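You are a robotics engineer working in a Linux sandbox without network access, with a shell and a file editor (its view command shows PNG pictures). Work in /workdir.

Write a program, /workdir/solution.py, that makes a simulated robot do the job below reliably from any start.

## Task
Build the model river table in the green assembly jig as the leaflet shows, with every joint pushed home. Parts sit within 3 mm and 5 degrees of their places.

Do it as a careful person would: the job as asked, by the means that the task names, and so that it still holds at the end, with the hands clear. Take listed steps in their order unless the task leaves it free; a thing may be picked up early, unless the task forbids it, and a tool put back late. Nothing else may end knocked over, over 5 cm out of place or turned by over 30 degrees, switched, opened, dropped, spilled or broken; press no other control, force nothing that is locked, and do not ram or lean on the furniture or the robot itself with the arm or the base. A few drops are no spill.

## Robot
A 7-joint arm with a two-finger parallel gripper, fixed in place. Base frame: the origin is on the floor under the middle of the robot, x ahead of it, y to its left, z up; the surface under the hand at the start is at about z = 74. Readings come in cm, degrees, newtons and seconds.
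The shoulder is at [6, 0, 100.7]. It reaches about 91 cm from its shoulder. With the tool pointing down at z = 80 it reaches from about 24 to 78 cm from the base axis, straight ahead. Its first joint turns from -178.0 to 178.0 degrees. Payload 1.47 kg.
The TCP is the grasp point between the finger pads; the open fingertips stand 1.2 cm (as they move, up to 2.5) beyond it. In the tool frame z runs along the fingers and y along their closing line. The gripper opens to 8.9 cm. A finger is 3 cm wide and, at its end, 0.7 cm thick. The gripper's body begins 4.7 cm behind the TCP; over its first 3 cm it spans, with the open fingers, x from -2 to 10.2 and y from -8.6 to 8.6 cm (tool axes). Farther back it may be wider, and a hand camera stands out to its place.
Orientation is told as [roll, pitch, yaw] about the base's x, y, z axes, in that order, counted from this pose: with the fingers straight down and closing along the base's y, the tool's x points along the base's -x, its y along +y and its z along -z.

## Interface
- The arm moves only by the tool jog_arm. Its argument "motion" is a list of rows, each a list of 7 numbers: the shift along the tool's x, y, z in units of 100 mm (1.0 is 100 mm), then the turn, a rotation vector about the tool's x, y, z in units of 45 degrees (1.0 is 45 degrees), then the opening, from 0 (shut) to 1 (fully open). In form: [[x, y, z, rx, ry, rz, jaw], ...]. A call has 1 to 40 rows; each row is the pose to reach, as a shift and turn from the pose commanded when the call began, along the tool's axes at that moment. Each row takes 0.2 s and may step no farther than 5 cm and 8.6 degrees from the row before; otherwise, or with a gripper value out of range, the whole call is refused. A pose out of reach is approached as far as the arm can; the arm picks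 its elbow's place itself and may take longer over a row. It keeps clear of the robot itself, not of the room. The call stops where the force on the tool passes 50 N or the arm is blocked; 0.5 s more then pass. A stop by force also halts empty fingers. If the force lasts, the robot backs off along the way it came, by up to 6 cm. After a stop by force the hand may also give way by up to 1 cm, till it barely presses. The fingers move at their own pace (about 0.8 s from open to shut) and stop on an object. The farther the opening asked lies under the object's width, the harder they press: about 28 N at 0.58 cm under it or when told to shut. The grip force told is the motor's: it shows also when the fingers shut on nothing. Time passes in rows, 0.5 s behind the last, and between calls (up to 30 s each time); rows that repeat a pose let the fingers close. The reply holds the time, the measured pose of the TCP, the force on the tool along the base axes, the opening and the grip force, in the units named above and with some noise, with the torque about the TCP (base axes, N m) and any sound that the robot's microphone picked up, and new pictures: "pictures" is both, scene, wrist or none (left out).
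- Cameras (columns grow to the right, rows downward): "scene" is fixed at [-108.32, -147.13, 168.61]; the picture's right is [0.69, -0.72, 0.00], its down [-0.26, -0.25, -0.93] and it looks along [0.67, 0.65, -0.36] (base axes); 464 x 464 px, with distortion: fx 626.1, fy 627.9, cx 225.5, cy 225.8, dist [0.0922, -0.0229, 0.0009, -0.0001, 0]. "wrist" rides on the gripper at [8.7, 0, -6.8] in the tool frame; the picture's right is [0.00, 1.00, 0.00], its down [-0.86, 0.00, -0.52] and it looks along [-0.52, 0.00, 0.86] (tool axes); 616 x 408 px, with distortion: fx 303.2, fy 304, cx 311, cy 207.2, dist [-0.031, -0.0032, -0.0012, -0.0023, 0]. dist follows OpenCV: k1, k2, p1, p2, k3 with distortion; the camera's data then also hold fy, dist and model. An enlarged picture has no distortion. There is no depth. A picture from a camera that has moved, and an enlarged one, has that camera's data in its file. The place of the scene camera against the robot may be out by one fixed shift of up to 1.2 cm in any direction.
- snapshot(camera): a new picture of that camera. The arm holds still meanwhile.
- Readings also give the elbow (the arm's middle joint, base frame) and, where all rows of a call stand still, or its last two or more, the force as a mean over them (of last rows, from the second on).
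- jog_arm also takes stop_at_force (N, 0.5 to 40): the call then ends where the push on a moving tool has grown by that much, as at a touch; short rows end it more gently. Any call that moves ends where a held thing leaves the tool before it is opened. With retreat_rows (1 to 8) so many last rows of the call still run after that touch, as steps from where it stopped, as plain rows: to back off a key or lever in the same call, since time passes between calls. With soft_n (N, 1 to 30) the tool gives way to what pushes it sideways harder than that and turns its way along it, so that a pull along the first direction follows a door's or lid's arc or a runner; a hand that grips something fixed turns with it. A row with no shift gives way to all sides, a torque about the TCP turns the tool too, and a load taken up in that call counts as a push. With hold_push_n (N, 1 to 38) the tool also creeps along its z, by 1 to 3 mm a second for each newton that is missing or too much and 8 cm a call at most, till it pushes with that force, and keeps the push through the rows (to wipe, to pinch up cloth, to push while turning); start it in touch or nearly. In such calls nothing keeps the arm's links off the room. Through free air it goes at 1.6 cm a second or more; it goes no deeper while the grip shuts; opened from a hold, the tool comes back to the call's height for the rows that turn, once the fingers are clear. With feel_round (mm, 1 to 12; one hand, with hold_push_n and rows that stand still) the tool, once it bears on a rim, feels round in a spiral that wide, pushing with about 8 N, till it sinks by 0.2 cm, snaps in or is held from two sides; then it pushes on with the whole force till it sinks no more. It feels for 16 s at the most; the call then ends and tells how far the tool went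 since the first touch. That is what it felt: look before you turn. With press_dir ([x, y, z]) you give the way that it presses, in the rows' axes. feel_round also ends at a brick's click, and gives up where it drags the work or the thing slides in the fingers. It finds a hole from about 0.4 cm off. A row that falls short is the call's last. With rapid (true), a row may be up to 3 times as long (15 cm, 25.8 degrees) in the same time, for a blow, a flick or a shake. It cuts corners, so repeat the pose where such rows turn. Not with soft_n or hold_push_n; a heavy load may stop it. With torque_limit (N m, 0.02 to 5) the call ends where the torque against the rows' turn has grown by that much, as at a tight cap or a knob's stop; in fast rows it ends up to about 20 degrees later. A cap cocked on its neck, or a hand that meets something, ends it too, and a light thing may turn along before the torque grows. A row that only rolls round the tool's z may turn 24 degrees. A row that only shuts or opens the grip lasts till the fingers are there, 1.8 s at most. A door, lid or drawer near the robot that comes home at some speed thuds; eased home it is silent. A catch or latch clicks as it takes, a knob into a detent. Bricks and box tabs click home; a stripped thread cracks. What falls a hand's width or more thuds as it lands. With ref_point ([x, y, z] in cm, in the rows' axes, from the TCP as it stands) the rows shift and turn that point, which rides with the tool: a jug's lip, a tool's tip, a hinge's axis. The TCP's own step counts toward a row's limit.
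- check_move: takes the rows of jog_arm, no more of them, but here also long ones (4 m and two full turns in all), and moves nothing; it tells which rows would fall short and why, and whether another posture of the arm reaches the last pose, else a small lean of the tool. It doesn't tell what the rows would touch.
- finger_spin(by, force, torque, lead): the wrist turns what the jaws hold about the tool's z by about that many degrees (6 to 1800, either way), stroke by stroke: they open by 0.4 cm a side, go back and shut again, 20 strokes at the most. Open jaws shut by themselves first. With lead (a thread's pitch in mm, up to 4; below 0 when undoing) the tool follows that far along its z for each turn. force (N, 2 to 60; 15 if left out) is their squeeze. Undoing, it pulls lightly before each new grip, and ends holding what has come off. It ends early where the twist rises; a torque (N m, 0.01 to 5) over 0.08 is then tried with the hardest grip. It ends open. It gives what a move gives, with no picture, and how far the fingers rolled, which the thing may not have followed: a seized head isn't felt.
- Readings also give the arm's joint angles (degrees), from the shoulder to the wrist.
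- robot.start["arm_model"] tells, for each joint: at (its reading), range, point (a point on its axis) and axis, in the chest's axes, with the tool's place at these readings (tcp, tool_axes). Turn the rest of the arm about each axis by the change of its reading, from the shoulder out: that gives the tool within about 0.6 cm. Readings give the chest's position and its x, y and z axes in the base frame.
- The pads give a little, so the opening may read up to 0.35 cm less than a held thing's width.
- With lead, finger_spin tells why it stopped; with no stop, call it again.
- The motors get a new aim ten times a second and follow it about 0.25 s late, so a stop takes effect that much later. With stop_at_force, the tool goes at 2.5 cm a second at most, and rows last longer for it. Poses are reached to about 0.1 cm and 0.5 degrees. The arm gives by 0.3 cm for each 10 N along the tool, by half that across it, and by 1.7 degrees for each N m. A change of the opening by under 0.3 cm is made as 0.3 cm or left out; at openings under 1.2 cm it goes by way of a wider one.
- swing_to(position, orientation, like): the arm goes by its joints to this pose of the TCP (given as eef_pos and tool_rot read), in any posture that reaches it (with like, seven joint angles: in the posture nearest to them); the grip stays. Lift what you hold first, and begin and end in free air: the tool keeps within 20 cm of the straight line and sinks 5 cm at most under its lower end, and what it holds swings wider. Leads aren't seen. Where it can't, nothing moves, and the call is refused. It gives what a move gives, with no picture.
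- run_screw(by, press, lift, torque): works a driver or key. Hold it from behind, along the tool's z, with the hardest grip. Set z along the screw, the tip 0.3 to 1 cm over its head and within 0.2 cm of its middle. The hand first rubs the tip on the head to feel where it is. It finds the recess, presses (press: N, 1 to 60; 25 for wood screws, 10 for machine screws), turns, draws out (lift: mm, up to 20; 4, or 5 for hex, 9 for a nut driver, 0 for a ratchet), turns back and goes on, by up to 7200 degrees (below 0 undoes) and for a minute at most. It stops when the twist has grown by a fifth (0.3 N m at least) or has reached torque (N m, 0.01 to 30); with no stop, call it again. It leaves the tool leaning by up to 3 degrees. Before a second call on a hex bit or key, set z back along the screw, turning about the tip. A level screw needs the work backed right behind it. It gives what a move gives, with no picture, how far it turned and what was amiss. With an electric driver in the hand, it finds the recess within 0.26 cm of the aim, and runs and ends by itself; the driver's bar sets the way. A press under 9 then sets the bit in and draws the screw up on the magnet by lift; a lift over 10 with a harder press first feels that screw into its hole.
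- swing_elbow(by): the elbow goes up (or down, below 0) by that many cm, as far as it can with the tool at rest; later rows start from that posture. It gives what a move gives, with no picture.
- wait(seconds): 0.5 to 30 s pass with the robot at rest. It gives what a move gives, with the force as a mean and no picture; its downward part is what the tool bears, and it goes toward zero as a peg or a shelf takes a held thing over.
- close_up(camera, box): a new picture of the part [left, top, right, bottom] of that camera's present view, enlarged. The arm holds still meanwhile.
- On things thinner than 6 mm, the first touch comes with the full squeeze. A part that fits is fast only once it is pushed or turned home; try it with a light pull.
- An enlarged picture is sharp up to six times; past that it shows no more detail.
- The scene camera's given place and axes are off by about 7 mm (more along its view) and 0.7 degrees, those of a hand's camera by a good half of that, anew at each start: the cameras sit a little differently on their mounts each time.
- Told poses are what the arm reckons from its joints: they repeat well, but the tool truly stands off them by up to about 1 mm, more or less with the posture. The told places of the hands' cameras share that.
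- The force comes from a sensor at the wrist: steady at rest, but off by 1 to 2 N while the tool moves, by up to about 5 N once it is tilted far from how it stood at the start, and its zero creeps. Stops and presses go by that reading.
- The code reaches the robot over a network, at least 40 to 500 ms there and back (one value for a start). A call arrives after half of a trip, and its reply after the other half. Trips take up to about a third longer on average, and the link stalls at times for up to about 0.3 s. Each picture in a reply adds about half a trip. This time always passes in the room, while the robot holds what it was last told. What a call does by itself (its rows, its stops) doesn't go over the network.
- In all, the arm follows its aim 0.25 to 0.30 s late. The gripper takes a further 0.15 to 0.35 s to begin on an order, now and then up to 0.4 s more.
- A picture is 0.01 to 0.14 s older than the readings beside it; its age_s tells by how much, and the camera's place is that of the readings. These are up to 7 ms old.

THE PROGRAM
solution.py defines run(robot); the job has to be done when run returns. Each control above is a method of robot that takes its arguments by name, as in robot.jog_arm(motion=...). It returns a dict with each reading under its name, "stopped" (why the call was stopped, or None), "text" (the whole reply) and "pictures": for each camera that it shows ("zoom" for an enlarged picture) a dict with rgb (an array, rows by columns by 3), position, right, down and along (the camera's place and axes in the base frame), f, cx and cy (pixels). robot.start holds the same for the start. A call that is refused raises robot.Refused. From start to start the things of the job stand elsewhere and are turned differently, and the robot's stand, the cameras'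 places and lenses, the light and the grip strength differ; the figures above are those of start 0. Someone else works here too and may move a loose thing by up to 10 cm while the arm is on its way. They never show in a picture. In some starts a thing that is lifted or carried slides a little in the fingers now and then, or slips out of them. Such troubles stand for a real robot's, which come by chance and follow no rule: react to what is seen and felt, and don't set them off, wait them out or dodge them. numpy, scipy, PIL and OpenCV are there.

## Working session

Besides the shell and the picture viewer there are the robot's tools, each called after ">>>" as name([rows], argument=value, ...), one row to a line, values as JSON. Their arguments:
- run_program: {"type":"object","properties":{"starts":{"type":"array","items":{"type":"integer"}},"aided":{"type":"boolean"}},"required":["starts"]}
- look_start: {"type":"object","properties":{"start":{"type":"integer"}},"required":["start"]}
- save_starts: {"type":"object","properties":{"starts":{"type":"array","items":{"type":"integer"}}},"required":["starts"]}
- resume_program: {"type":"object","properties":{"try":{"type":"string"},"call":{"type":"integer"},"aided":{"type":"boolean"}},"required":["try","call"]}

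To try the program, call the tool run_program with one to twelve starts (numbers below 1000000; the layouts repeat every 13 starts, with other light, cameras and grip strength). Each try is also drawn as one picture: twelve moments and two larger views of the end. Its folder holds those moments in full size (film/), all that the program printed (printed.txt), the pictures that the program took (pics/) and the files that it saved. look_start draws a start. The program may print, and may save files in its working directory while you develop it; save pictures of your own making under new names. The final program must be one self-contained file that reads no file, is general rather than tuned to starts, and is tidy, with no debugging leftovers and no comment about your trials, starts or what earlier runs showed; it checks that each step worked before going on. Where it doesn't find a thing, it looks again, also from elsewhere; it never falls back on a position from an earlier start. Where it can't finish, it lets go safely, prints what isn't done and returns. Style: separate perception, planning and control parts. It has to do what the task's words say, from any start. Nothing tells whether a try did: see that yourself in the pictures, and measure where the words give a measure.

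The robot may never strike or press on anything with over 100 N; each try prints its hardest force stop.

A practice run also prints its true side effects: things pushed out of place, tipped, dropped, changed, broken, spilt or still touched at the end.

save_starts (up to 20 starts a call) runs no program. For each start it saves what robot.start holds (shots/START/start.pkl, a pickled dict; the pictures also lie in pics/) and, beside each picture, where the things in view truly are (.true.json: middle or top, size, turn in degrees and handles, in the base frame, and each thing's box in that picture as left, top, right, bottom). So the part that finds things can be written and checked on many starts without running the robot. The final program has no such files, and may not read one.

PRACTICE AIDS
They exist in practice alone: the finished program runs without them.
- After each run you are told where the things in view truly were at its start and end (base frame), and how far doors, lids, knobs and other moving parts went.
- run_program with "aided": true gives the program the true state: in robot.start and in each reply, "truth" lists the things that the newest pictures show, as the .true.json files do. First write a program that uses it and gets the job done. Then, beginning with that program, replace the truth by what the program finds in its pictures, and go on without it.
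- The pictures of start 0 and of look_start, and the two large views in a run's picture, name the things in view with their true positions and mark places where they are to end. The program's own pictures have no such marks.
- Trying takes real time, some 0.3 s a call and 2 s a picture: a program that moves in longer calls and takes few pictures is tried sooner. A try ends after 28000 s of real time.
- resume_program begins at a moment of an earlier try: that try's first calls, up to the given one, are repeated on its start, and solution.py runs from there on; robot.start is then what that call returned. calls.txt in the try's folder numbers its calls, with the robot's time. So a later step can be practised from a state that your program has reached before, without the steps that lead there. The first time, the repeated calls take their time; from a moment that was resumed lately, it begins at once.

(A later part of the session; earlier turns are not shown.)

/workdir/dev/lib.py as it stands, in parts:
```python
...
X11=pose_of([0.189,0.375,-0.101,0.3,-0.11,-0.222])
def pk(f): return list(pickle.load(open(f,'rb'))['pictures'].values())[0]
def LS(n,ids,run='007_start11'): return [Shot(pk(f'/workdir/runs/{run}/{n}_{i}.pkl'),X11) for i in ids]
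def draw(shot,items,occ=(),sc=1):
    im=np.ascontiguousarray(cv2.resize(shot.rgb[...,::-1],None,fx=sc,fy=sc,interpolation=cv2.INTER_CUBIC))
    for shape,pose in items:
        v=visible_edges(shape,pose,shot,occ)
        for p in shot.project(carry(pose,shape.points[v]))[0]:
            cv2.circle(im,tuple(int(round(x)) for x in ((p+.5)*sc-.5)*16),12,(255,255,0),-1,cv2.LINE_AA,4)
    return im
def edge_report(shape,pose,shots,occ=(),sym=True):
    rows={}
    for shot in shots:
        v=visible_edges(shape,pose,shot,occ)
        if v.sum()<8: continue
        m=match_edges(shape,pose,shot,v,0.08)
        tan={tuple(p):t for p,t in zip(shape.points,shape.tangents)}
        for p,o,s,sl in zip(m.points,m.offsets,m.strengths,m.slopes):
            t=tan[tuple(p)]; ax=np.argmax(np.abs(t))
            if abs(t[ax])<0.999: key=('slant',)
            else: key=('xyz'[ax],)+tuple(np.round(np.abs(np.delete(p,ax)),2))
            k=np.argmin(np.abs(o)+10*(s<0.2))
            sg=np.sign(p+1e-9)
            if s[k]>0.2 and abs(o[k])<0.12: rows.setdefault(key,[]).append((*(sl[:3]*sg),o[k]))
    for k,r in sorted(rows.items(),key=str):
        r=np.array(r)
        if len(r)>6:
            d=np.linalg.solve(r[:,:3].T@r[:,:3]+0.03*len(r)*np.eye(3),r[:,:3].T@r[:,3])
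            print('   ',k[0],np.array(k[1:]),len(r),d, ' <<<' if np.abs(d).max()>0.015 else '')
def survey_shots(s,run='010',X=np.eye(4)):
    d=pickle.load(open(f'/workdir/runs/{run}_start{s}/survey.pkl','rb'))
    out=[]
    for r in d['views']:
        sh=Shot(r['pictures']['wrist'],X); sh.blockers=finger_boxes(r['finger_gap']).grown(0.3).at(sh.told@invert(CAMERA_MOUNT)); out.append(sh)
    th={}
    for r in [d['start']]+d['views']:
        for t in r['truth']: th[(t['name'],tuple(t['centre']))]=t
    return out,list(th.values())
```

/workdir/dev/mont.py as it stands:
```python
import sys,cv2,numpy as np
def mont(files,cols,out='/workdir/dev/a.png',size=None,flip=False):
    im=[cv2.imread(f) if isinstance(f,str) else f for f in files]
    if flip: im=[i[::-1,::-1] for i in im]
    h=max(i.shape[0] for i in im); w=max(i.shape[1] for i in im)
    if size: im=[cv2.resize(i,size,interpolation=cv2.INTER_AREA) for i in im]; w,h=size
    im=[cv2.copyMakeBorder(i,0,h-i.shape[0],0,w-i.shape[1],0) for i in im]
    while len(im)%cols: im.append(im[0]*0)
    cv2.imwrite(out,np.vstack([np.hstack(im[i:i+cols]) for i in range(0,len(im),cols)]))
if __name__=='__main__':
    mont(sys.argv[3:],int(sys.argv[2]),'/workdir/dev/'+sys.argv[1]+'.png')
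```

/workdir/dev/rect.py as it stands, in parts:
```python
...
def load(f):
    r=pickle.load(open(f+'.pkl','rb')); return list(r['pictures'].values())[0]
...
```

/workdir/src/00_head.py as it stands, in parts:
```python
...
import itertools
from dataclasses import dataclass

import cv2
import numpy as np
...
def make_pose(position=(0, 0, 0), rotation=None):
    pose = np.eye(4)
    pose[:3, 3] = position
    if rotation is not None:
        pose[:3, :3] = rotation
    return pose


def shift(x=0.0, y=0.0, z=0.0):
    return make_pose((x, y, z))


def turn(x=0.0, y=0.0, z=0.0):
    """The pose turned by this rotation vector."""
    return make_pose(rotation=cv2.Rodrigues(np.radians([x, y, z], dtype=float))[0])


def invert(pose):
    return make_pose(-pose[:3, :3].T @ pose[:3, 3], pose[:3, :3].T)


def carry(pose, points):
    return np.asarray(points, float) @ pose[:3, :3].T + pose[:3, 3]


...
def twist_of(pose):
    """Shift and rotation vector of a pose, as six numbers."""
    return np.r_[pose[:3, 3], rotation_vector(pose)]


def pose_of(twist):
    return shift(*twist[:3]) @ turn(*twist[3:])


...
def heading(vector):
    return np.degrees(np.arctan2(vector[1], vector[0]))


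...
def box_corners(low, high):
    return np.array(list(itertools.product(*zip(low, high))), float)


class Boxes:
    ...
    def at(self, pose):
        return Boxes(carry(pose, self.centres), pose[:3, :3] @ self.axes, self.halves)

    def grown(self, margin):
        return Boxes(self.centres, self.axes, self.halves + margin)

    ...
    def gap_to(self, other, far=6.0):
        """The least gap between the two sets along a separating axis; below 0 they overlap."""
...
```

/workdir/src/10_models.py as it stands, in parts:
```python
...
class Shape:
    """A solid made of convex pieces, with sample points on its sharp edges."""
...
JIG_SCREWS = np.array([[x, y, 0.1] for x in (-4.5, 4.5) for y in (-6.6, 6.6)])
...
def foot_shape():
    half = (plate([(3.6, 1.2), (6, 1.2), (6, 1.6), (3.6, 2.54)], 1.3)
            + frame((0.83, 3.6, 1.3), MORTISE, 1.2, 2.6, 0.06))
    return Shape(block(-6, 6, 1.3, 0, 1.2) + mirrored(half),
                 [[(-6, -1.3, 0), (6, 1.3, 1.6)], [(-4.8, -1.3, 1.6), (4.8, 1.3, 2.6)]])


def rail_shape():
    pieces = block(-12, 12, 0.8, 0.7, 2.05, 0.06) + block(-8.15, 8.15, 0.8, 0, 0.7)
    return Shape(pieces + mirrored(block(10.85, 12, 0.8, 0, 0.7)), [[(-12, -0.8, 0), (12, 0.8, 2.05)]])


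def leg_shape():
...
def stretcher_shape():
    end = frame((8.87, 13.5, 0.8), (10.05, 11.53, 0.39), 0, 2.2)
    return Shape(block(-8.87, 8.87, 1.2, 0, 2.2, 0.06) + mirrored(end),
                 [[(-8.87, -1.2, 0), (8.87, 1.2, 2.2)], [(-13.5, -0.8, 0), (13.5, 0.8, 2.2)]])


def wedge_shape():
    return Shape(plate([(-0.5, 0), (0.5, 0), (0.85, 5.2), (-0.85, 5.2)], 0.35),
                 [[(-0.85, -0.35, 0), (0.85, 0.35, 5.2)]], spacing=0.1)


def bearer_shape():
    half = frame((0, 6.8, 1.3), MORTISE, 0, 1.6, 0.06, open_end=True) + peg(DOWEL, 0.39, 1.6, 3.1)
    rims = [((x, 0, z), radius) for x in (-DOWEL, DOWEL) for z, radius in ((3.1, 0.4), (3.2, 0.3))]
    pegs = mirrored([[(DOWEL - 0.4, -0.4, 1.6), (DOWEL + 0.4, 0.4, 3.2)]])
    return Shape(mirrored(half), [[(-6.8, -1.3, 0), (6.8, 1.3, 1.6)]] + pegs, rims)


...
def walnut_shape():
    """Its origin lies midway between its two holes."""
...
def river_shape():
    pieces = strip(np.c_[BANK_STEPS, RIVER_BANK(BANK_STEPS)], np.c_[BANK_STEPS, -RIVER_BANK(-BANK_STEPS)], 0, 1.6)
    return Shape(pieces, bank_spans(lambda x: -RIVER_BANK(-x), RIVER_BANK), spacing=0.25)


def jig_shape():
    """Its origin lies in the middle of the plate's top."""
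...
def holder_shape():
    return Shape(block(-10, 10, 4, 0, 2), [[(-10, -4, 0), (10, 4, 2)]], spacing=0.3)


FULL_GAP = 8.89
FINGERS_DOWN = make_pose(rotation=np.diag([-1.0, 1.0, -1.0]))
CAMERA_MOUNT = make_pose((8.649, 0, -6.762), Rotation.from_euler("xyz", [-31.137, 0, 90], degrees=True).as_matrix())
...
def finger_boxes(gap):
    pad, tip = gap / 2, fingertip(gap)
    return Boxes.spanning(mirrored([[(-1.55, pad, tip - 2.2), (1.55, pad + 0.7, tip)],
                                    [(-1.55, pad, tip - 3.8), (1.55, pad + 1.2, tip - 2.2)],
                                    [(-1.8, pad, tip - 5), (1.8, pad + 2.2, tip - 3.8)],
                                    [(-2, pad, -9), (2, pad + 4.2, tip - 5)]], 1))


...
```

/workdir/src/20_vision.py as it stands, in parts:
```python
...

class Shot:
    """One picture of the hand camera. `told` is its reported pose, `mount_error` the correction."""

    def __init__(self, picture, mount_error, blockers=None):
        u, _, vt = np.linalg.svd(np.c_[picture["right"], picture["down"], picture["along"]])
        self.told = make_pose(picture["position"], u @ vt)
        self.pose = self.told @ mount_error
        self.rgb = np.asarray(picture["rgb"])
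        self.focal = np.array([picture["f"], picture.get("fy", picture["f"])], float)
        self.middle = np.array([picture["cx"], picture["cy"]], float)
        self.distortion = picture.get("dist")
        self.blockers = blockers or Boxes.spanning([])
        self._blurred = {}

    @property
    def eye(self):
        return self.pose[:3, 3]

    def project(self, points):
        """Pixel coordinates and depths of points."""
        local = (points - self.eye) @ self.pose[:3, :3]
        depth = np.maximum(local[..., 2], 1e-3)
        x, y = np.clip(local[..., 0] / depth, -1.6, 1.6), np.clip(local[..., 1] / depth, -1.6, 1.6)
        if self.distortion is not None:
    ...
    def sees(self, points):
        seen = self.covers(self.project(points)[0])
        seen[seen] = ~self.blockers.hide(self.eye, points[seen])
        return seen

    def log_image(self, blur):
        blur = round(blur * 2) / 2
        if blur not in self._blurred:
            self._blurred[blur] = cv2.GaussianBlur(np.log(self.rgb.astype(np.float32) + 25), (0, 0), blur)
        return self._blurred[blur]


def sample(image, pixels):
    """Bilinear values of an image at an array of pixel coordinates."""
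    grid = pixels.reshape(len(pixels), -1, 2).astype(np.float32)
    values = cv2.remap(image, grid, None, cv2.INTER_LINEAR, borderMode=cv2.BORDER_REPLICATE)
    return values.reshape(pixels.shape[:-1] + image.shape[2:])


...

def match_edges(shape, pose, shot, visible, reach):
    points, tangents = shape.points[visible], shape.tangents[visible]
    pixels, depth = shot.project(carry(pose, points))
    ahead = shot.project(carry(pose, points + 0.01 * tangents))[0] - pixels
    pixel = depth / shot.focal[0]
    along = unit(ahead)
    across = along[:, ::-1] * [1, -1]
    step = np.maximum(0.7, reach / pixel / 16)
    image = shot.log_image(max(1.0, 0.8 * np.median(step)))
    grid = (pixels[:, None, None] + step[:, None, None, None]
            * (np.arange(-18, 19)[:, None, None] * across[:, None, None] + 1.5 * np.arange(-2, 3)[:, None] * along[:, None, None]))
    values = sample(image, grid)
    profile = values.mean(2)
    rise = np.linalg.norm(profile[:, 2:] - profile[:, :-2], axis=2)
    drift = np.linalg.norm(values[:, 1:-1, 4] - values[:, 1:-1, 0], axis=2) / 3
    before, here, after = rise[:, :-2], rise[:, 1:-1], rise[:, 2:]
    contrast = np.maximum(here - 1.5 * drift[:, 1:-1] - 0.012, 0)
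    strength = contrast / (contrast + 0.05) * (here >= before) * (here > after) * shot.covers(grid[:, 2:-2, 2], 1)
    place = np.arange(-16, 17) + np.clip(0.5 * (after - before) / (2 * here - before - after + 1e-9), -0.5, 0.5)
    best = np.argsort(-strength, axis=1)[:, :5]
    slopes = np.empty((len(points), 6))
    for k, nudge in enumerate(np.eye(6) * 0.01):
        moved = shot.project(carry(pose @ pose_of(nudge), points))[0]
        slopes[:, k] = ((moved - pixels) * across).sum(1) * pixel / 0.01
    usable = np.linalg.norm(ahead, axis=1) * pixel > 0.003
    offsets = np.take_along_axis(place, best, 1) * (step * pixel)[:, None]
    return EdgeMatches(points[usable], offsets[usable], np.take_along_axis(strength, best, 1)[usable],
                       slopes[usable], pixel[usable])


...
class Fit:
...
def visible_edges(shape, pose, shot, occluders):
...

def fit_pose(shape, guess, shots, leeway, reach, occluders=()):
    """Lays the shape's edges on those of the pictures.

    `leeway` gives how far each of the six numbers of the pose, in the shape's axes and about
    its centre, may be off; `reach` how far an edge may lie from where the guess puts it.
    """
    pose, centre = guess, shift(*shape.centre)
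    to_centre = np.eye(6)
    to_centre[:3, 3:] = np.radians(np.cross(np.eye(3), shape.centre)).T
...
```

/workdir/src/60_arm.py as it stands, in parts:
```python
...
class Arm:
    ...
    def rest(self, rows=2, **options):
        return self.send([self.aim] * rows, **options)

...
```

```bash
cd /workdir; python3 - <<'EOF'
p='/workdir/src/20_vision.py'; s=open(p).read()
old=s[s.index('class Shot:'):s.index('    @property\n    def eye')]
new='''class Shot:
    """One picture of the hand camera. `told` is its reported pose, `mount_error` the correction."""

    def __init__(self, picture, mount_error, gap):
        u, _, vt = np.linalg.svd(np.c_[picture["right"], picture["down"], picture["along"]])
        self.told = make_pose(picture["position"], u @ vt)
        self.pose = self.told @ mount_error
        self.tool = self.told @ invert(CAMERA_MOUNT)
        self.rgb = np.asarray(picture["rgb"])
        self.focal = np.array([picture["f"], picture.get("fy", picture["f"])], float)
        self.middle = np.array([picture["cx"], picture["cy"]], float)
        self.distortion = picture.get("dist")
        self.fingers = finger_boxes(gap).grown(0.08).at(self.tool)
        self._blurred = {}

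'''
s=s.replace(old,new).replace('self.blockers.hide','self.fingers.hide')
s=s.replace('''        return self._blurred[blur]

''','''        return self._blurred[blur]

    def colours(self):
        """Log of red over green, of blue over green, and of green."""
        logs = np.log(cv2.GaussianBlur(self.rgb.astype(np.float32), (0, 0), 0.8) + 4)
        return np.dstack([logs[..., 0] - logs[..., 1], logs[..., 2] - logs[..., 1], logs[..., 1]])

''')
open(p,'w').write(s)
p='/workdir/dev/lib.py'; s=open(p).read()
s=s.replace("sh=Shot(r['pictures']['wrist'],X); sh.blockers=finger_boxes(r['finger_gap']).grown(0.3).at(sh.told@invert(CAMERA_MOUNT)); out.append(sh)","out.append(Shot(r['pictures']['wrist'],X,r['finger_gap']))")
s=s.replace(".pkl'),X11) for",".pkl'),X11,8.88) for")
open(p,'w').write(s)
p='/workdir/src/10_models.py'; s=open(p).read()
s=s.replace('''FULL_GAP = 8.89''','''def leaflet_shape():
    """Its origin lies in the middle of its lower edge; it leans back towards +y."""
    board = np.array([[x, y + back, z] for x in (-21, 21) for y, z in ((0, 0), (13.4, 26.5)) for back in (0, 0.3)])
    steps = [[(-21, 13.4 * k / 8, 0), (21, 19.3, 26.5 * (k + 1) / 8)] for k in range(8)]
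    return Shape([board], steps, spacing=0.6)


FULL_GAP = 8.89''')
open(p,'w').write(s)
EOF
cat > src/15_kinds.py <<'EOF'
@dataclass(frozen=True, eq=False)
class Kind:
    name: str
    shape: Shape
    material: str
    symmetric: bool = True      # the same after half a turn about its z


FOOT = Kind("foot", foot_shape(), "cherry")
RAIL = Kind("foot rail", rail_shape(), "cherry")
LEG = Kind("leg", leg_shape(), "maple")
STRETCHER = Kind("stretcher", stretcher_shape(), "maple")
WEDGE = Kind("wedge", wedge_shape(), "padauk")
BEARER = Kind("bearer", bearer_shape(), "cherry")
WALNUT = Kind("walnut half", walnut_shape(), "walnut", symmetric=False)
RIVER = Kind("river", river_shape(), "resin")
JIG = Kind("jig", jig_shape(), "green")
HOLDER = Kind("slotted block", holder_shape(), "oak")
LEAFLET = Kind("leaflet", leaflet_shape(), "paper", symmetric=False)
BENCH = 74.0


EOF
cat > src/25_detect.py <<'EOF'
# Each material's tint against the grey bench (log red/green, log blue/green), and its scatter.
TINTS = {"bench": (0.0, 0.0, 0.05), "green": (-0.10, -0.12, 0.045), "cherry": (0.39, -0.28, 0.09),
         "maple": (0.12, -0.18, 0.06), "oak": (0.15, -0.23, 0.06), "padauk": (0.66, -0.24, 0.14),
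         "walnut": (0.25, -0.17, 0.075), "resin": (-0.42, 0.42, 0.33)}


def bench_tint(shot):
    """The commonest nearly grey colour of a picture taken over the bench."""
    colours = shot.colours().reshape(-1, 3)
    tints = colours[(np.abs(colours[:, :2]) < 0.2).all(1) & (np.abs(colours[:, 2] - np.log(135)) < 0.3), :2]
    tint = np.median(tints, axis=0)
    for radius in (0.1, 0.05, 0.03):
        tint = np.median(tints[np.linalg.norm(tints - tint, axis=1) < radius], axis=0)
    return tint


def likeness(shot, material, tint):
    """For each pixel, from 0 to 1, how much it looks like the material."""
    colours = shot.colours()
    *wanted, scatter = TINTS["bench" if material == "paper" else material]
    score = np.exp(-0.5 * (np.square(colours[..., :2] - tint - wanted).sum(2) / scatter ** 2) ** 2 / 4)
    bright = np.clip((colours[..., 2] - np.log(190)) / 0.12, 0, 1)
    if material == "paper":
        return cv2.morphologyEx((score * bright).astype(np.float32), cv2.MORPH_CLOSE, np.ones((5, 5)))
    return (score * (1 - bright) if material == "bench" else score).astype(np.float32)


class PlanView:
    """Pictures laid onto level planes over a square of the bench."""
    CELL = 0.3

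    def __init__(self, shots, tint, middle, half):
        self.shots, self.tint = shots, tint
        self.origin = np.asarray(middle[:2]) - half
        steps = np.arange(0, 2 * half, self.CELL)
        self.grid = np.stack(np.meshgrid(steps, steps), axis=-1) + self.origin

    def cells(self, points):
        return (points[..., :2] - self.origin) / self.CELL

    def layer(self, material, height):
        """The likeness to the material at this height, steep and near views counting most."""
        points = np.dstack([self.grid, np.full(self.grid.shape[:2], height)])
        total, weights = np.zeros(points.shape[:2]), np.full(points.shape[:2], 1e-9)
        for shot in self.shots:
            coarse = points[::4, ::4]
            seen = shot.sees(coarse.reshape(-1, 3)).reshape(coarse.shape[:2])
            seen = np.kron(ndimage.binary_erosion(seen, border_value=1), np.ones((4, 4)))[:len(points), :len(points)]
            weight = seen * ((shot.eye[2] - height) / np.linalg.norm(points - shot.eye, axis=2)) ** 12
            total += weight * sample(likeness(shot, material, self.tint), shot.project(points)[0])
            weights += weight
        return (total / weights).astype(np.float32)

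    @classmethod
    def outline(cls, pieces, half):
        """The pieces seen from above, in a square picture about their origin."""
        mask = np.zeros((2 * half + 1, 2 * half + 1), np.uint8)
        for piece in pieces:
            corners = np.round((piece[:, :2] / cls.CELL + half) * 16).astype(np.int32)
            cv2.fillConvexPoly(mask, cv2.convexHull(corners), 1, shift=4)
        return mask

    def matches(self, kind, rest, count):
        """The best places for a thing that lies in the pose `rest`, shifted and turned on the level."""
        shape = kind.shape
        corners = carry(rest, shape.vertices)
        layer = self.layer(kind.material, min(corners[:, 2].max(), corners[:, 2].min() + 1.6))
        radius = np.linalg.norm(corners[:, :2], axis=1).max()
        half = int(radius / self.CELL) + 5
        best, best_angle = np.zeros_like(layer), np.zeros_like(layer)
        for angle in np.arange(0, 180 if kind.symmetric and rest[2, 2] > 0.9 else 360, min(10, 50 / radius)):
            inside = self.outline([carry(turn(z=angle) @ rest, piece) for piece in shape.pieces], half)
            ring = cv2.dilate(inside, np.ones((7, 7))) - cv2.dilate(inside, np.ones((3, 3)))
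            score = cv2.filter2D(layer, -1, inside / inside.sum() - ring / ring.sum(), borderType=cv2.BORDER_CONSTANT)
            best_angle[score > best] = angle
            best = np.maximum(best, score)
        found = []
        while len(found) < count and best.max() > 0.25:
            row, column = np.unravel_index(best.argmax(), best.shape)
            found.append((best.max(), shift(*self.grid[row, column]) @ turn(z=best_angle[row, column]) @ rest))
            cv2.circle(best, (int(column), int(row)), int(max(2.0, 0.25 * radius) / self.CELL), 0, -1)
        return found


def nearest_shots(shots, point, count):
    seeing = [shot for shot in shots if shot.sees(point[None])[0]]
    return sorted(seeing, key=lambda shot: np.linalg.norm(shot.eye - point))[:count]


EOF
cat > dev/t8.py <<'EOF'
from lib import *
NAME={FOOT:'table foot',RAIL:'foot rail',STRETCHER:'slotted stretcher',BEARER:'top bearer',WALNUT:'walnut top half',RIVER:'resin river',HOLDER:'slotted block',JIG:'jig'}
for s in map(int,sys.argv[1:]):
    shots,th=survey_shots(s)
    st=pickle.load(open(f'/workdir/runs/010_start{s}/survey.pkl','rb'))['start']
    tint=bench_tint(Shot(st['pictures']['wrist'],np.eye(4),8.88)); print('start',s,tint)
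    pv=PlanView(shots,tint,(40,15),80)
    for k in NAME:
        t=time.time(); out=[]
        for sc,pose in pv.matches(k,shift(z=74+0.9*(k is JIG)),5 if k in(FOOT,BEARER) else 3):
            f=fit_pose(k.shape,pose,nearest_shots(shots,pose[:3,3],2),[1,1,.3,.3,.3,5],0.9)
            c=carry(f.pose,k.shape.centre)
            tt=[np.linalg.norm(c[:2]-x['centre'][:2]) for x in th if x['name']==NAME[k]] or [0]
            out.append(f"{'*' if min(tt)<1 else ' '}{sc:.2f}/{f.support:.2f}")
        print(f'  {k.name:14s}',*out,round(time.time()-t,1))
EOF
python3 dev/t8.py 0 3 5 7 11
```

```text
start 0 [ 0.052 -0.072]
  foot           *0.76/0.80  0.69/0.56 *0.68/0.83  0.67/0.64  0.62/0.45 1.0
  foot rail      *0.75/0.94  0.63/0.78  0.63/0.76 1.1
  stretcher      *0.73/0.83  0.66/0.54  0.64/0.61 1.3
  bearer         *0.74/0.80 *0.72/0.89  0.66/0.51  0.60/0.47  0.59/0.40 1.1
  walnut half    *0.83/0.96 *0.70/0.94  0.61/0.39 2.6
  river          *0.56/0.90 *0.36/0.97 *0.34/0.91 1.6
  slotted block  *0.80/0.81  0.60/0.05  0.59/0.58 0.9
  jig            *0.92/0.69 *0.65/0.29 *0.65/0.31 1.6
start 3 [ 0.03  -0.046]
  foot           *0.76/0.75  0.76/0.62  0.68/0.47 *0.66/0.76  0.65/0.47 0.9
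  foot rail      *0.77/0.93  0.65/0.78 *0.65/0.90 1.1
  stretcher      *0.65/0.85  0.59/0.56  0.57/0.62 1.3
  bearer         *0.82/0.86 *0.75/0.83  0.66/0.52  0.62/0.50  0.60/0.41 1.3
  walnut half    *0.83/0.85 *0.80/0.93  0.64/0.38 2.8
  river          *0.57/0.93 *0.39/0.92 *0.36/0.92 1.6
  slotted block  *0.78/0.70  0.64/0.24  0.57/0.47 0.9
  jig            *0.94/0.65 *0.65/0.34 *0.64/0.33 1.7
start 5 [ 0.024 -0.106]
  foot           *0.78/0.76  0.71/0.58  0.68/0.68  0.62/0.42  0.61/0.48 1.1
  foot rail      *0.81/0.92  0.69/0.74  0.68/0.79 1.2
  stretcher      *0.71/0.82  0.61/0.60  0.60/0.58 1.4
  bearer         *0.78/0.86 *0.74/0.88  0.70/0.45  0.61/0.36  0.59/0.47 1.3
  walnut half    *0.83/0.87 *0.71/0.90 *0.63/0.66 3.1
  river          *0.66/0.84 *0.42/0.84 *0.42/0.84 1.8
  slotted block  *0.76/0.75  0.61/0.33 *0.57/0.64 0.9
  jig            *0.95/0.63 *0.66/0.29 *0.65/0.26 2.0
start 7 [-0.002  0.041]
  foot           *0.78/0.75  0.73/0.48 *0.72/0.76  0.68/0.58  0.65/0.36 1.2
  foot rail      *0.83/0.92  0.72/0.74 *0.71/0.85 1.2
  stretcher      *0.78/0.74  0.70/0.51  0.66/0.60 1.5
  bearer         *0.73/0.82 *0.73/0.83  0.70/0.55  0.64/0.47  0.59/0.46 1.3
  walnut half    *0.81/0.91 *0.79/0.77  0.61/0.30 2.9
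  river          *0.54/0.89 *0.34/0.89 *0.32/0.90 1.8
  slotted block  *0.77/0.79  0.61/0.02  0.58/0.58 0.9
  jig            *0.91/0.58 *0.64/0.32 *0.64/0.28 1.9
start 11 [ 0.056 -0.092]
  foot           *0.83/0.72 *0.75/0.63  0.74/0.54  0.70/0.48  0.65/0.41 1.1
  foot rail      *0.81/0.91  0.68/0.76  0.68/0.77 1.3
  stretcher      *0.70/0.59  0.63/0.37  0.56/0.40 1.6
  bearer         *0.76/0.82  0.71/0.47 *0.71/0.75  0.65/0.29  0.59/0.41 1.3
  walnut half    *0.84/0.88 *0.83/0.79 *0.67/0.70 3.0
  river          *0.58/0.97 *0.37/0.77 *0.33/0.97 1.9
  slotted block  *0.79/0.78  0.61/0.03  0.60/0.58 1.0
  jig            *0.92/0.50 *0.64/0.28 *0.64/0.25 2.1
```

```bash
cd /workdir; python3 - <<'EOF'
p='/workdir/src/20_vision.py'; s=open(p).read()
s=s[:s.index('def fit_pose(')]+'''def align(matches, trust, prior, strayed, starts, widths):
    """The change of pose that lays most edge points on a step in the picture, and its certainty."""
    changes = np.array(starts)
    for width in widths:
        errors = matches.offsets - (changes @ matches.slopes.T)[..., None]
        likely = matches.strengths * np.exp(-0.5 * errors ** 2 / (width ** 2 + (0.6 * matches.pixel[:, None]) ** 2))
        total = likely.sum(2) + 0.15
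        normals = (matches.slopes.T * (trust * (1 - 0.15 / total))[:, None]) @ matches.slopes + prior
        pulls = (trust * (likely * errors).sum(2) / total) @ matches.slopes - (strayed + changes) @ prior
        changes = changes + np.linalg.solve(normals, pulls[..., None])[..., 0]
    merits = (np.log(total) @ (trust * (width ** 2 + (0.6 * matches.pixel) ** 2))
              - 0.5 * np.einsum("ki,ij,kj->k", strayed + changes, prior, strayed + changes))
    return changes[merits.argmax()], normals[merits.argmax()]


def fit_pose(shape, guess, shots, leeway, reach, occluders=(), about=None):
    """Lays the shape's edges on those of the pictures.

    `leeway` gives how far each of the six numbers of the pose may be off, in the frame `about`
    (by default at the shape's centre); `reach` how far an edge may lie from where the guess puts it.
    """
    about = shift(*shape.centre) if about is None else about
    pose, prior = guess, np.diag(1 / np.square(leeway))
    reaches = [reach]
    while reaches[-1] > 0.2:
        reaches.append(max(0.2, reaches[-1] / 2.5))
    for level in reaches + [0.08]:
        found = []
        for shot in shots:
            visible = visible_edges(shape, pose, shot, occluders)
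            if visible.sum() >= 8:
                found.append(match_edges(shape, pose, about, shot, visible, level))
        if not sum(len(matches.pixel) for matches in found):
            return Fit(guess, spread=np.array(leeway, float))
        matches = EdgeMatches(*(np.concatenate(column) for column in zip(*found)))
        strayed = twist_of(invert(guess @ about) @ pose @ about)
        trust = shape.spacing / (0.012 ** 2 + (0.3 * matches.pixel) ** 2)
        change, normal = align(matches, trust, prior, strayed, [np.zeros(6)], np.geomspace(0.6 * level, 0.15 * level, 12))
        if level == reaches[-1]:
            variances, directions = np.linalg.eigh(np.linalg.inv(matches.slopes.T @ matches.slopes / len(trust) / 0.04 ** 2 + prior))
            starts = change + RESTARTS @ (directions * np.sqrt(variances)).T
            change, normal = align(matches, trust, prior, strayed, starts, np.geomspace(0.03, 0.012, 8))
        pose = pose @ about @ pose_of(change) @ invert(about)
    close = np.abs(matches.offsets - (matches.slopes @ change)[:, None]) < np.maximum(0.03, 0.9 * matches.pixel[:, None])
    support = np.minimum((matches.strengths * close).max(1) / 0.4, 1).mean()
    return Fit(pose, support, len(trust) * shape.spacing, np.sqrt(np.diag(np.linalg.inv(normal))))


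RESTARTS = np.r_[np.zeros((1, 6)), 1.3 * np.eye(6), -1.3 * np.eye(6), 0.7 * np.random.default_rng(0).normal(size=(12, 6))]


'''
s=s.replace('''@dataclass
class EdgeMatches:''','''class EdgeMatches(NamedTuple):''')
s=s.replace('def match_edges(shape, pose, shot, visible, reach):','def match_edges(shape, pose, about, shot, visible, reach):')
s=s.replace('carry(pose @ pose_of(nudge), points)','carry(pose @ about @ pose_of(nudge) @ invert(about), points)')
open(p,'w').write(s)
p='/workdir/src/00_head.py'; s=open(p).read()
s=s.replace('from dataclasses import dataclass\n','from dataclasses import dataclass\nfrom typing import NamedTuple\n')
open(p,'w').write(s)
p='/workdir/dev/lib.py'; s=open(p).read()
s=s.replace('match_edges(shape,pose,shot,v,0.08)','match_edges(shape,pose,np.eye(4),shot,v,0.08)')
open(p,'w').write(s)
EOF
cat > src/30_locate.py <<'EOF'
ON_BENCH = (1.0, 1.0, 0.03, 0.1, 0.1, 6.0)      # leeway of a thing that lies flat


@dataclass(eq=False)
class Thing:
    kind: Kind
    pose: np.ndarray
    fitted: bool = False        # it is in its place in the model

    @property
    def boxes(self):
        return self.kind.shape.boxes.at(self.pose)

    @property
    def middle(self):
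        return carry(self.pose, self.kind.shape.centre)


def occluding(things):
    return [(thing.kind.shape, thing.pose) for thing in things]


def identify(plan, wanted, known, leeway=ON_BENCH):
    """Finds up to the wanted number of each kind on the bench, apart from the known things."""
    candidates = []
    for kind, count in wanted.items():
        rest = shift(z=BENCH - kind.shape.vertices[:, 2].min())
        for score, pose in plan.matches(kind, rest, 3 * count + 6 * (kind.material == "cherry")):
            if not overlaps(Thing(kind, pose), known):
                fit = fit_pose(kind.shape, pose, nearest_shots(plan.shots, pose[:3, 3], 2), leeway, 0.9)
                candidates.append((score * fit.support, Thing(kind, fit.pose)))
    found = []
    for merit, thing in sorted(candidates, key=lambda candidate: -candidate[0]):
        missing = wanted[thing.kind] - sum(other.kind is thing.kind for other in found)
        if merit > 0.22 and missing and not overlaps(thing, found):
            found.append(thing)
    return found


def overlaps(thing, others):
    return any(thing.boxes.gap_to(other.boxes) < -0.7 for other in others)


def find_leaflet(plan, jig):
    """The leaflet stands behind the jig; its lower edge is where white paper meets the bench."""
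    layer = plan.layer("paper", BENCH)
    half, best = int(26 / plan.CELL), (0.0, None)
    behind = carry(invert(jig), np.dstack([plan.grid, np.zeros(layer.shape)]))
    allowed = (behind[..., 1] > 6) & (behind[..., 1] < 35) & (np.abs(behind[..., 0]) < 30)
    for angle in heading(jig[:3, 0]) + np.arange(-30, 31, 2):
        def patch(*corners):
            mask = plan.outline([carry(turn(z=angle), box_corners(*corners))], half)
            return mask / mask.sum()
        kernel = (patch((-21, 0, 0), (21, 1.5, 0)) - patch((-23, -2, 0), (23, -0.3, 0))
                  - 0.3 * (patch((-24, 0, 0), (-21.5, 1.5, 0)) + patch((21.5, 0, 0), (24, 1.5, 0))))
        score = cv2.filter2D(layer, -1, kernel) * allowed
        cell = np.unravel_index(score.argmax(), score.shape)
        if score[cell] > best[0]:
            best = (score[cell], shift(*plan.grid[cell], BENCH) @ turn(z=angle))
    return Thing(LEAFLET, best[1]) if best[0] > 0.3 else None


HOLDER_SLOTS = [(LEG, -7.5, 90), (LEG, -2.5, 90), (WEDGE, 2.8, 0), (WEDGE, 7.2, 0)]


def holder_contents(shots, holder, tint):
    """The legs and wedges that stand in the slotted block; the red wedges tell its two ends apart."""
    def redness(pose):
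        tops = carry(pose, [(x, 0, z) for kind, x, _ in HOLDER_SLOTS if kind is WEDGE for z in (3.0, 4.0, 5.0)])
        return sum(sample(likeness(shot, "padauk", tint), shot.project(tops)[0][None]).sum()
                   for shot in nearest_shots(shots, holder.middle, 3))
    holder.pose = max(holder.pose, holder.pose @ turn(z=180), key=redness)
    return [Thing(kind, holder.pose @ shift(x, 0, 0.8) @ turn(z=angle)) for kind, x, angle in HOLDER_SLOTS]


def screw_cross(shot, expected, tint):
    """The pixel at the middle of the cross in the screw head near the expected point, or None."""
    pixel, depth = shot.project(expected)
    radius = 0.35 * shot.focal[0] / depth
    colours = shot.colours()
    metal = ndimage.binary_fill_holes(colours[..., 0] - tint[0] > -0.05)
    labels, _ = ndimage.label(ndimage.binary_opening(metal, iterations=max(1, int(0.15 * radius))))
    areas = np.bincount(labels.ravel()) / (np.pi * radius ** 2)
    heads = [labels == label for label in np.nonzero((areas > 0.4) & (areas < 1.8))[0] if label]
    heads = [head for head in heads if np.linalg.norm(ndimage.center_of_mass(head)[::-1] - pixel) < 4 * radius]
    if len(heads) != 1:
        return None
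    brush = cv2.getStructuringElement(cv2.MORPH_ELLIPSE, (int(0.6 * radius) | 1,) * 2)
    grooves = cv2.morphologyEx(colours[..., 2], cv2.MORPH_BLACKHAT, brush)
    grooves *= ndimage.binary_erosion(heads[0], iterations=max(1, int(0.15 * radius)))
    if grooves.max() < 0.3:
        return None
    return np.array(ndimage.center_of_mass(np.clip((grooves / grooves.max() - 0.3) / 0.3, 0, 1))[::-1])


def calibrate(sightings, jig):
    """The error of the camera's mount and the jig's pose, from (shot, screw, pixel) sightings."""
    def misses(unknowns):
        mount_error, screws = pose_of(unknowns[:6]), carry(jig @ pose_of(unknowns[6:]), JIG_SCREWS)
        errors = []
        for shot, screw, pixel in sightings:
            local = carry(invert(shot.told @ mount_error), screws[screw])
            errors.append(local[:2] - local[2] * (pixel - shot.middle) / shot.focal)
        return np.array(errors)
    leeway = np.array([0.5, 0.5, 0.5, 0.7, 0.7, 0.7, 2, 2, 0.3, 0.2, 0.2, 5])
    unknowns = np.zeros(12)
    for scale in (0.1, 0.015):
        unknowns = least_squares(lambda x: np.r_[misses(x).ravel(), 0.01 * x / leeway], unknowns, loss="cauchy", f_scale=scale).x
    return pose_of(unknowns[:6]), jig @ pose_of(unknowns[6:]), np.linalg.norm(misses(unknowns), axis=1)


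EOF
cat > dev/t8.py <<'EOF'
from lib import *
NAME={FOOT:'table foot',RAIL:'foot rail',STRETCHER:'slotted stretcher',BEARER:'top bearer',WALNUT:'walnut top half',RIVER:'resin river',HOLDER:'slotted block',JIG:'jig',LEG:'table leg',WEDGE:'tusk wedge',LEAFLET:'leaflet'}
ims=[]
for s in map(int,sys.argv[1:]):
    shots,th=survey_shots(s); t=time.time()
    st=pickle.load(open(f'/workdir/runs/010_start{s}/survey.pkl','rb'))['start']
    tint=bench_tint(Shot(st['pictures']['wrist'],np.eye(4),8.88))
    pv=PlanView(shots,tint,(40,15),80); lee=(1,1,.3,.3,.3,5)
    jig=identify(pv,{JIG:1},[],lee)[0]
    if jig.pose[:2,1]@(jig.pose[:2,3]-[6,0])<0: jig.pose=jig.pose@turn(z=180)
    leaf=find_leaflet(pv,jig.pose)
    found=identify(pv,{FOOT:2,RAIL:1,STRETCHER:1,BEARER:2,WALNUT:2,RIVER:1,HOLDER:1},[jig,leaf],lee)
    found+=holder_contents(shots,[f for f in found if f.kind is HOLDER][0],tint)
    print('start',s,len(found),'jig',twist_of(jig.pose)[[0,1,2,5]].round(1),'leaf',twist_of(invert(jig.pose)@leaf.pose)[[0,1,5]].round(1),round(time.time()-t),end=' err ')
    for f in found:
        tt=[np.linalg.norm(f.middle[:2]-x['centre'][:2]) for x in th if x['name']==NAME[f.kind]] or [-1]
        print(f.kind.name[:2],round(min(tt),1),end=' ')
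    print()
    pickle.dump([(f.kind.name,f.pose) for f in [jig,leaf]+found],open(f'/workdir/dev/world{s}.pkl','wb'))
    if s in (4,5,11,0): ims.append(draw(nearest_shots(shots,leaf.pose[:3,3],1)[0],[(f.kind.shape,f.pose) for f in [jig,leaf]+found]))
if ims: mont(ims,2)
EOF
python3 dev/t8.py 0 1 2 3 4 5 6 7 8 9 10 11
```

```text
start 0 14 jig [ 50.9   3.2  74.5 -90. ] leaf [ 4.  18.5 -6. ] 17 err wa 0.1 fo 0.4 wa 0.2 sl 0.4 be 0.3 fo 0.2 st 0.1 be 0.4 fo 0.2 ri 0.1 le 0.2 le 0.3 we 0.3 we 0.3 Traceback (most recent call last):
  File "/workdir/dev/t8.py", line 12, in <module>
    found=identify(pv,{FOOT:2,RAIL:1,STRETCHER:1,BEARER:2,WALNUT:2,RIVER:1,HOLDER:1},[jig,leaf],lee)
  File "<string>", line 682, in identify
  File "<string>", line 694, in overlaps
  File "<string>", line 694, in <genexpr>
AttributeError: 'NoneType' object has no attribute 'boxes'
```

View /workdir/dev/a.png

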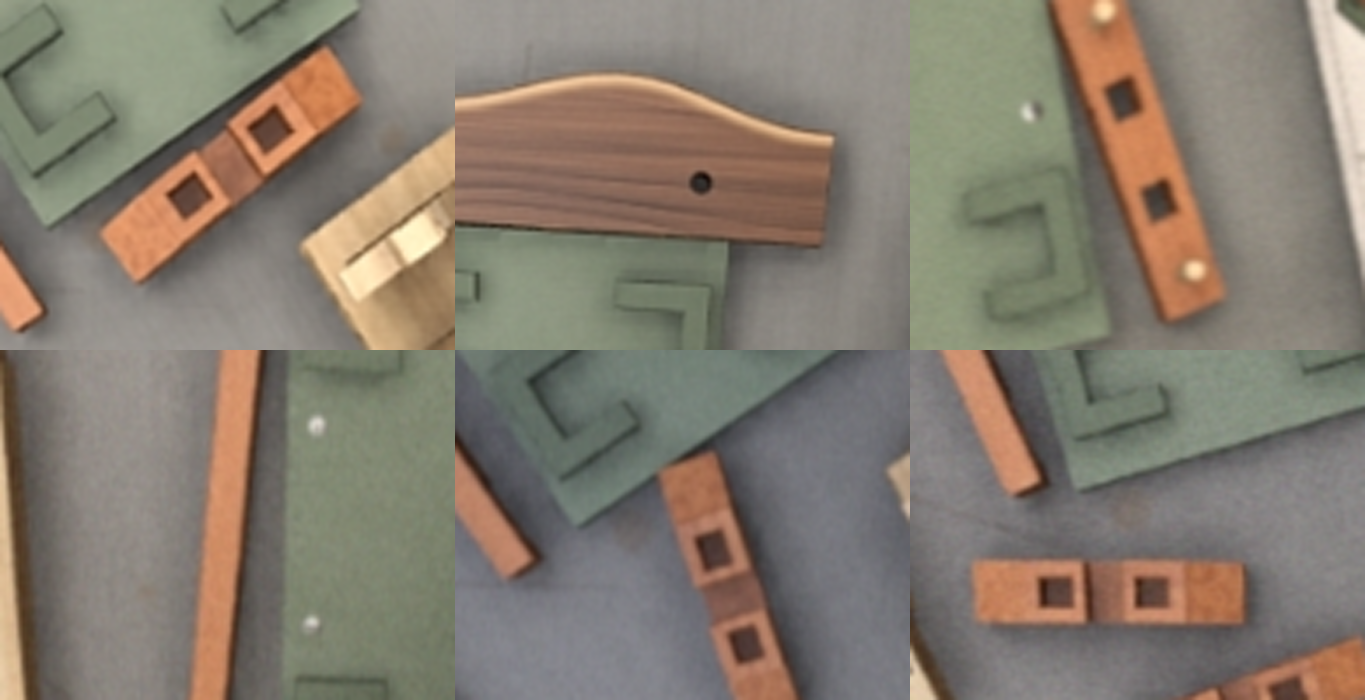

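```bash
cd /workdir; python3 - <<'EOF'
p='/workdir/src/25_detect.py'; s=open(p).read()
a=s.index('    *wanted, scatter'); b=s.index('class PlanView')
s=s[:a]+'''    *wanted, scatter = TINTS[material]
    score = np.exp(-(np.square(colours[..., :2] - tint - wanted).sum(2) / scatter ** 2) ** 2 / 8)
    if material == "paper":
        score = cv2.morphologyEx(score * np.clip((colours[..., 2] - np.log(120)) / 0.6, 0, 1), cv2.MORPH_CLOSE, np.ones((5, 5)))
    return score.astype(np.float32)


'''+s[b:]
s=s.replace('"resin": (-0.42, 0.42, 0.33)}','"resin": (-0.42, 0.42, 0.33), "paper": (0.0, 0.0, 0.12)}')
open(p,'w').write(s)
p='/workdir/src/30_locate.py'; s=open(p).read()
s=s.replace('''        kernel = (patch((-21, 0, 0), (21, 1.5, 0)) - patch((-23, -2, 0), (23, -0.3, 0))
                  - 0.3 * (patch((-24, 0, 0), (-21.5, 1.5, 0)) + patch((21.5, 0, 0), (24, 1.5, 0))))''','''        kernel = (patch((-21, 0, 0), (21, 1.5, 0)) - 0.8 * patch((-21, -2, 0), (21, -0.3, 0))
                  - 0.1 * (patch((-24, 0, 0), (-21.5, 1.5, 0)) + patch((21.5, 0, 0), (24, 1.5, 0))))''').replace('best[0] > 0.3 else','best[0] > 0.2 else')
open(p,'w').write(s)
EOF
export OMP_NUM_THREADS=1; (python3 dev/t8.py 1 2 3 6 7 8 > /tmp/o1 2>&1 &  python3 dev/t8.py 9 10 0 4 5 11; wait; cat /tmp/o1)
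```

```text
start 9 14 jig [ 50.9   3.9  75.7 -90.4] leaf [-1.5 21.6 -2. ] 16 err wa 0.8 wa 0.7 fo 1.0 fo 0.7 be 1.0 fo 0.8 ri 0.8 be 0.9 sl 0.7 st 1.0 le 0.6 le 0.6 we 0.7 we 0.7 
start 10 14 jig [ 44.   34.6  75.  -45. ] leaf [ 5.5 18.7  8. ] 16 err wa 0.2 fo 0.2 wa 0.2 be 0.2 fo 0.2 sl 0.2 fo 0.1 be 0.2 st 0.2 ri 0.2 le 0.2 le 0.2 we 0.2 we 0.2 
start 0 14 jig [ 50.9   3.2  74.5 -90. ] leaf [ 4.3 18.2 -6. ] 16 err wa 0.1 fo 0.4 wa 0.2 sl 0.4 be 0.3 fo 0.2 st 0.1 be 0.4 fo 0.2 ri 0.1 le 0.2 le 0.3 we 0.3 we 0.3 
start 4 14 jig [ 47.   38.5  75.8 -44.6] leaf [ 5.4 19.2  4. ] 16 err wa 0.8 fo 1.0 fo 0.7 fo 0.7 ri 0.8 sl 1.0 be 0.9 be 0.7 st 1.2 wa 1.0 le 1.0 le 0.9 we 1.0 we 1.0 
start 5 14 jig [ 47.9  38.5  75.  -44.7] leaf [-0.1 18.5  8. ] 16 err fo 0.2 wa 0.3 be 0.3 be 0.3 wa 0.3 fo 0.2 st 0.1 sl 0.5 ri 0.4 fo 0.7 le 0.3 le 0.3 we 0.4 we 0.4 
start 11 14 jig [ 50.5   3.2  74.8 -90.2] leaf [-0.2 16.6  0. ] 16 err wa 0.2 fo 0.3 wa 0.3 be 0.3 sl 0.3 fo 0.2 ri 0.2 be 0.2 fo 0.2 st 0.3 le 0.3 le 0.3 we 0.3 we 0.3 
start 1 14 jig [ 50.6  -1.1  74.9 -89.8] leaf [-7.8 18.3 -0. ] 16 err fo 0.6 wa 0.5 wa 0.6 st 1.1 be 0.4 be 0.6 fo 0.4 fo 0.6 ri 0.4 sl 0.5 le 0.5 le 0.5 we 0.5 we 0.5 
start 2 14 jig [ 47.4  38.6  74.8 -45.1] leaf [ 6.3 16.  -8. ] 16 err wa 0.5 be 0.3 fo 0.4 wa 0.5 fo 0.5 st 1.3 be 0.4 ri 0.4 sl 0.4 fo 0.5 le 0.5 le 0.5 we 0.4 we 0.3 
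start 3 14 jig [ 47.6  31.3  74.3 -45.2] leaf [ 3.9 16.8 -2. ] 16 err wa 0.2 fo 0.3 be 0.2 wa 0.2 be 0.2 fo 0.3 st 0.2 sl 0.2 ri 0.2 fo 0.3 le 0.1 le 0.2 we 0.2 we 0.2 
start 6 14 jig [ 37.4  41.4  74.1 -44.9] leaf [-5.7 19.3  4. ] 16 err fo 0.4 wa 0.3 wa 0.3 st 0.3 be 0.3 sl 0.4 fo 0.4 fo 0.3 be 0.3 ri 0.3 le 0.3 le 0.3 we 0.3 we 0.4 
start 7 14 jig [ 50.5  -6.5  74.  -90. ] leaf [-9.3 17.5  0. ] 16 err fo 0.1 wa 0.3 wa 0.3 be 0.2 be 0.3 sl 0.3 fo 0.2 st 0.2 fo 0.3 ri 0.3 le 0.4 le 0.4 we 0.3 we 0.3 
start 8 14 jig [ 30.2  48.7  75.  -45.4] leaf [-1.9 16.  -0. ] 16 err fo 0.2 wa 0.3 be 0.3 st 0.2 wa 0.4 be 0.2 fo 0.3 fo 0.4 ri 0.4 sl 0.3 le 0.3 le 0.4 we 0.3 we 0.4 
```

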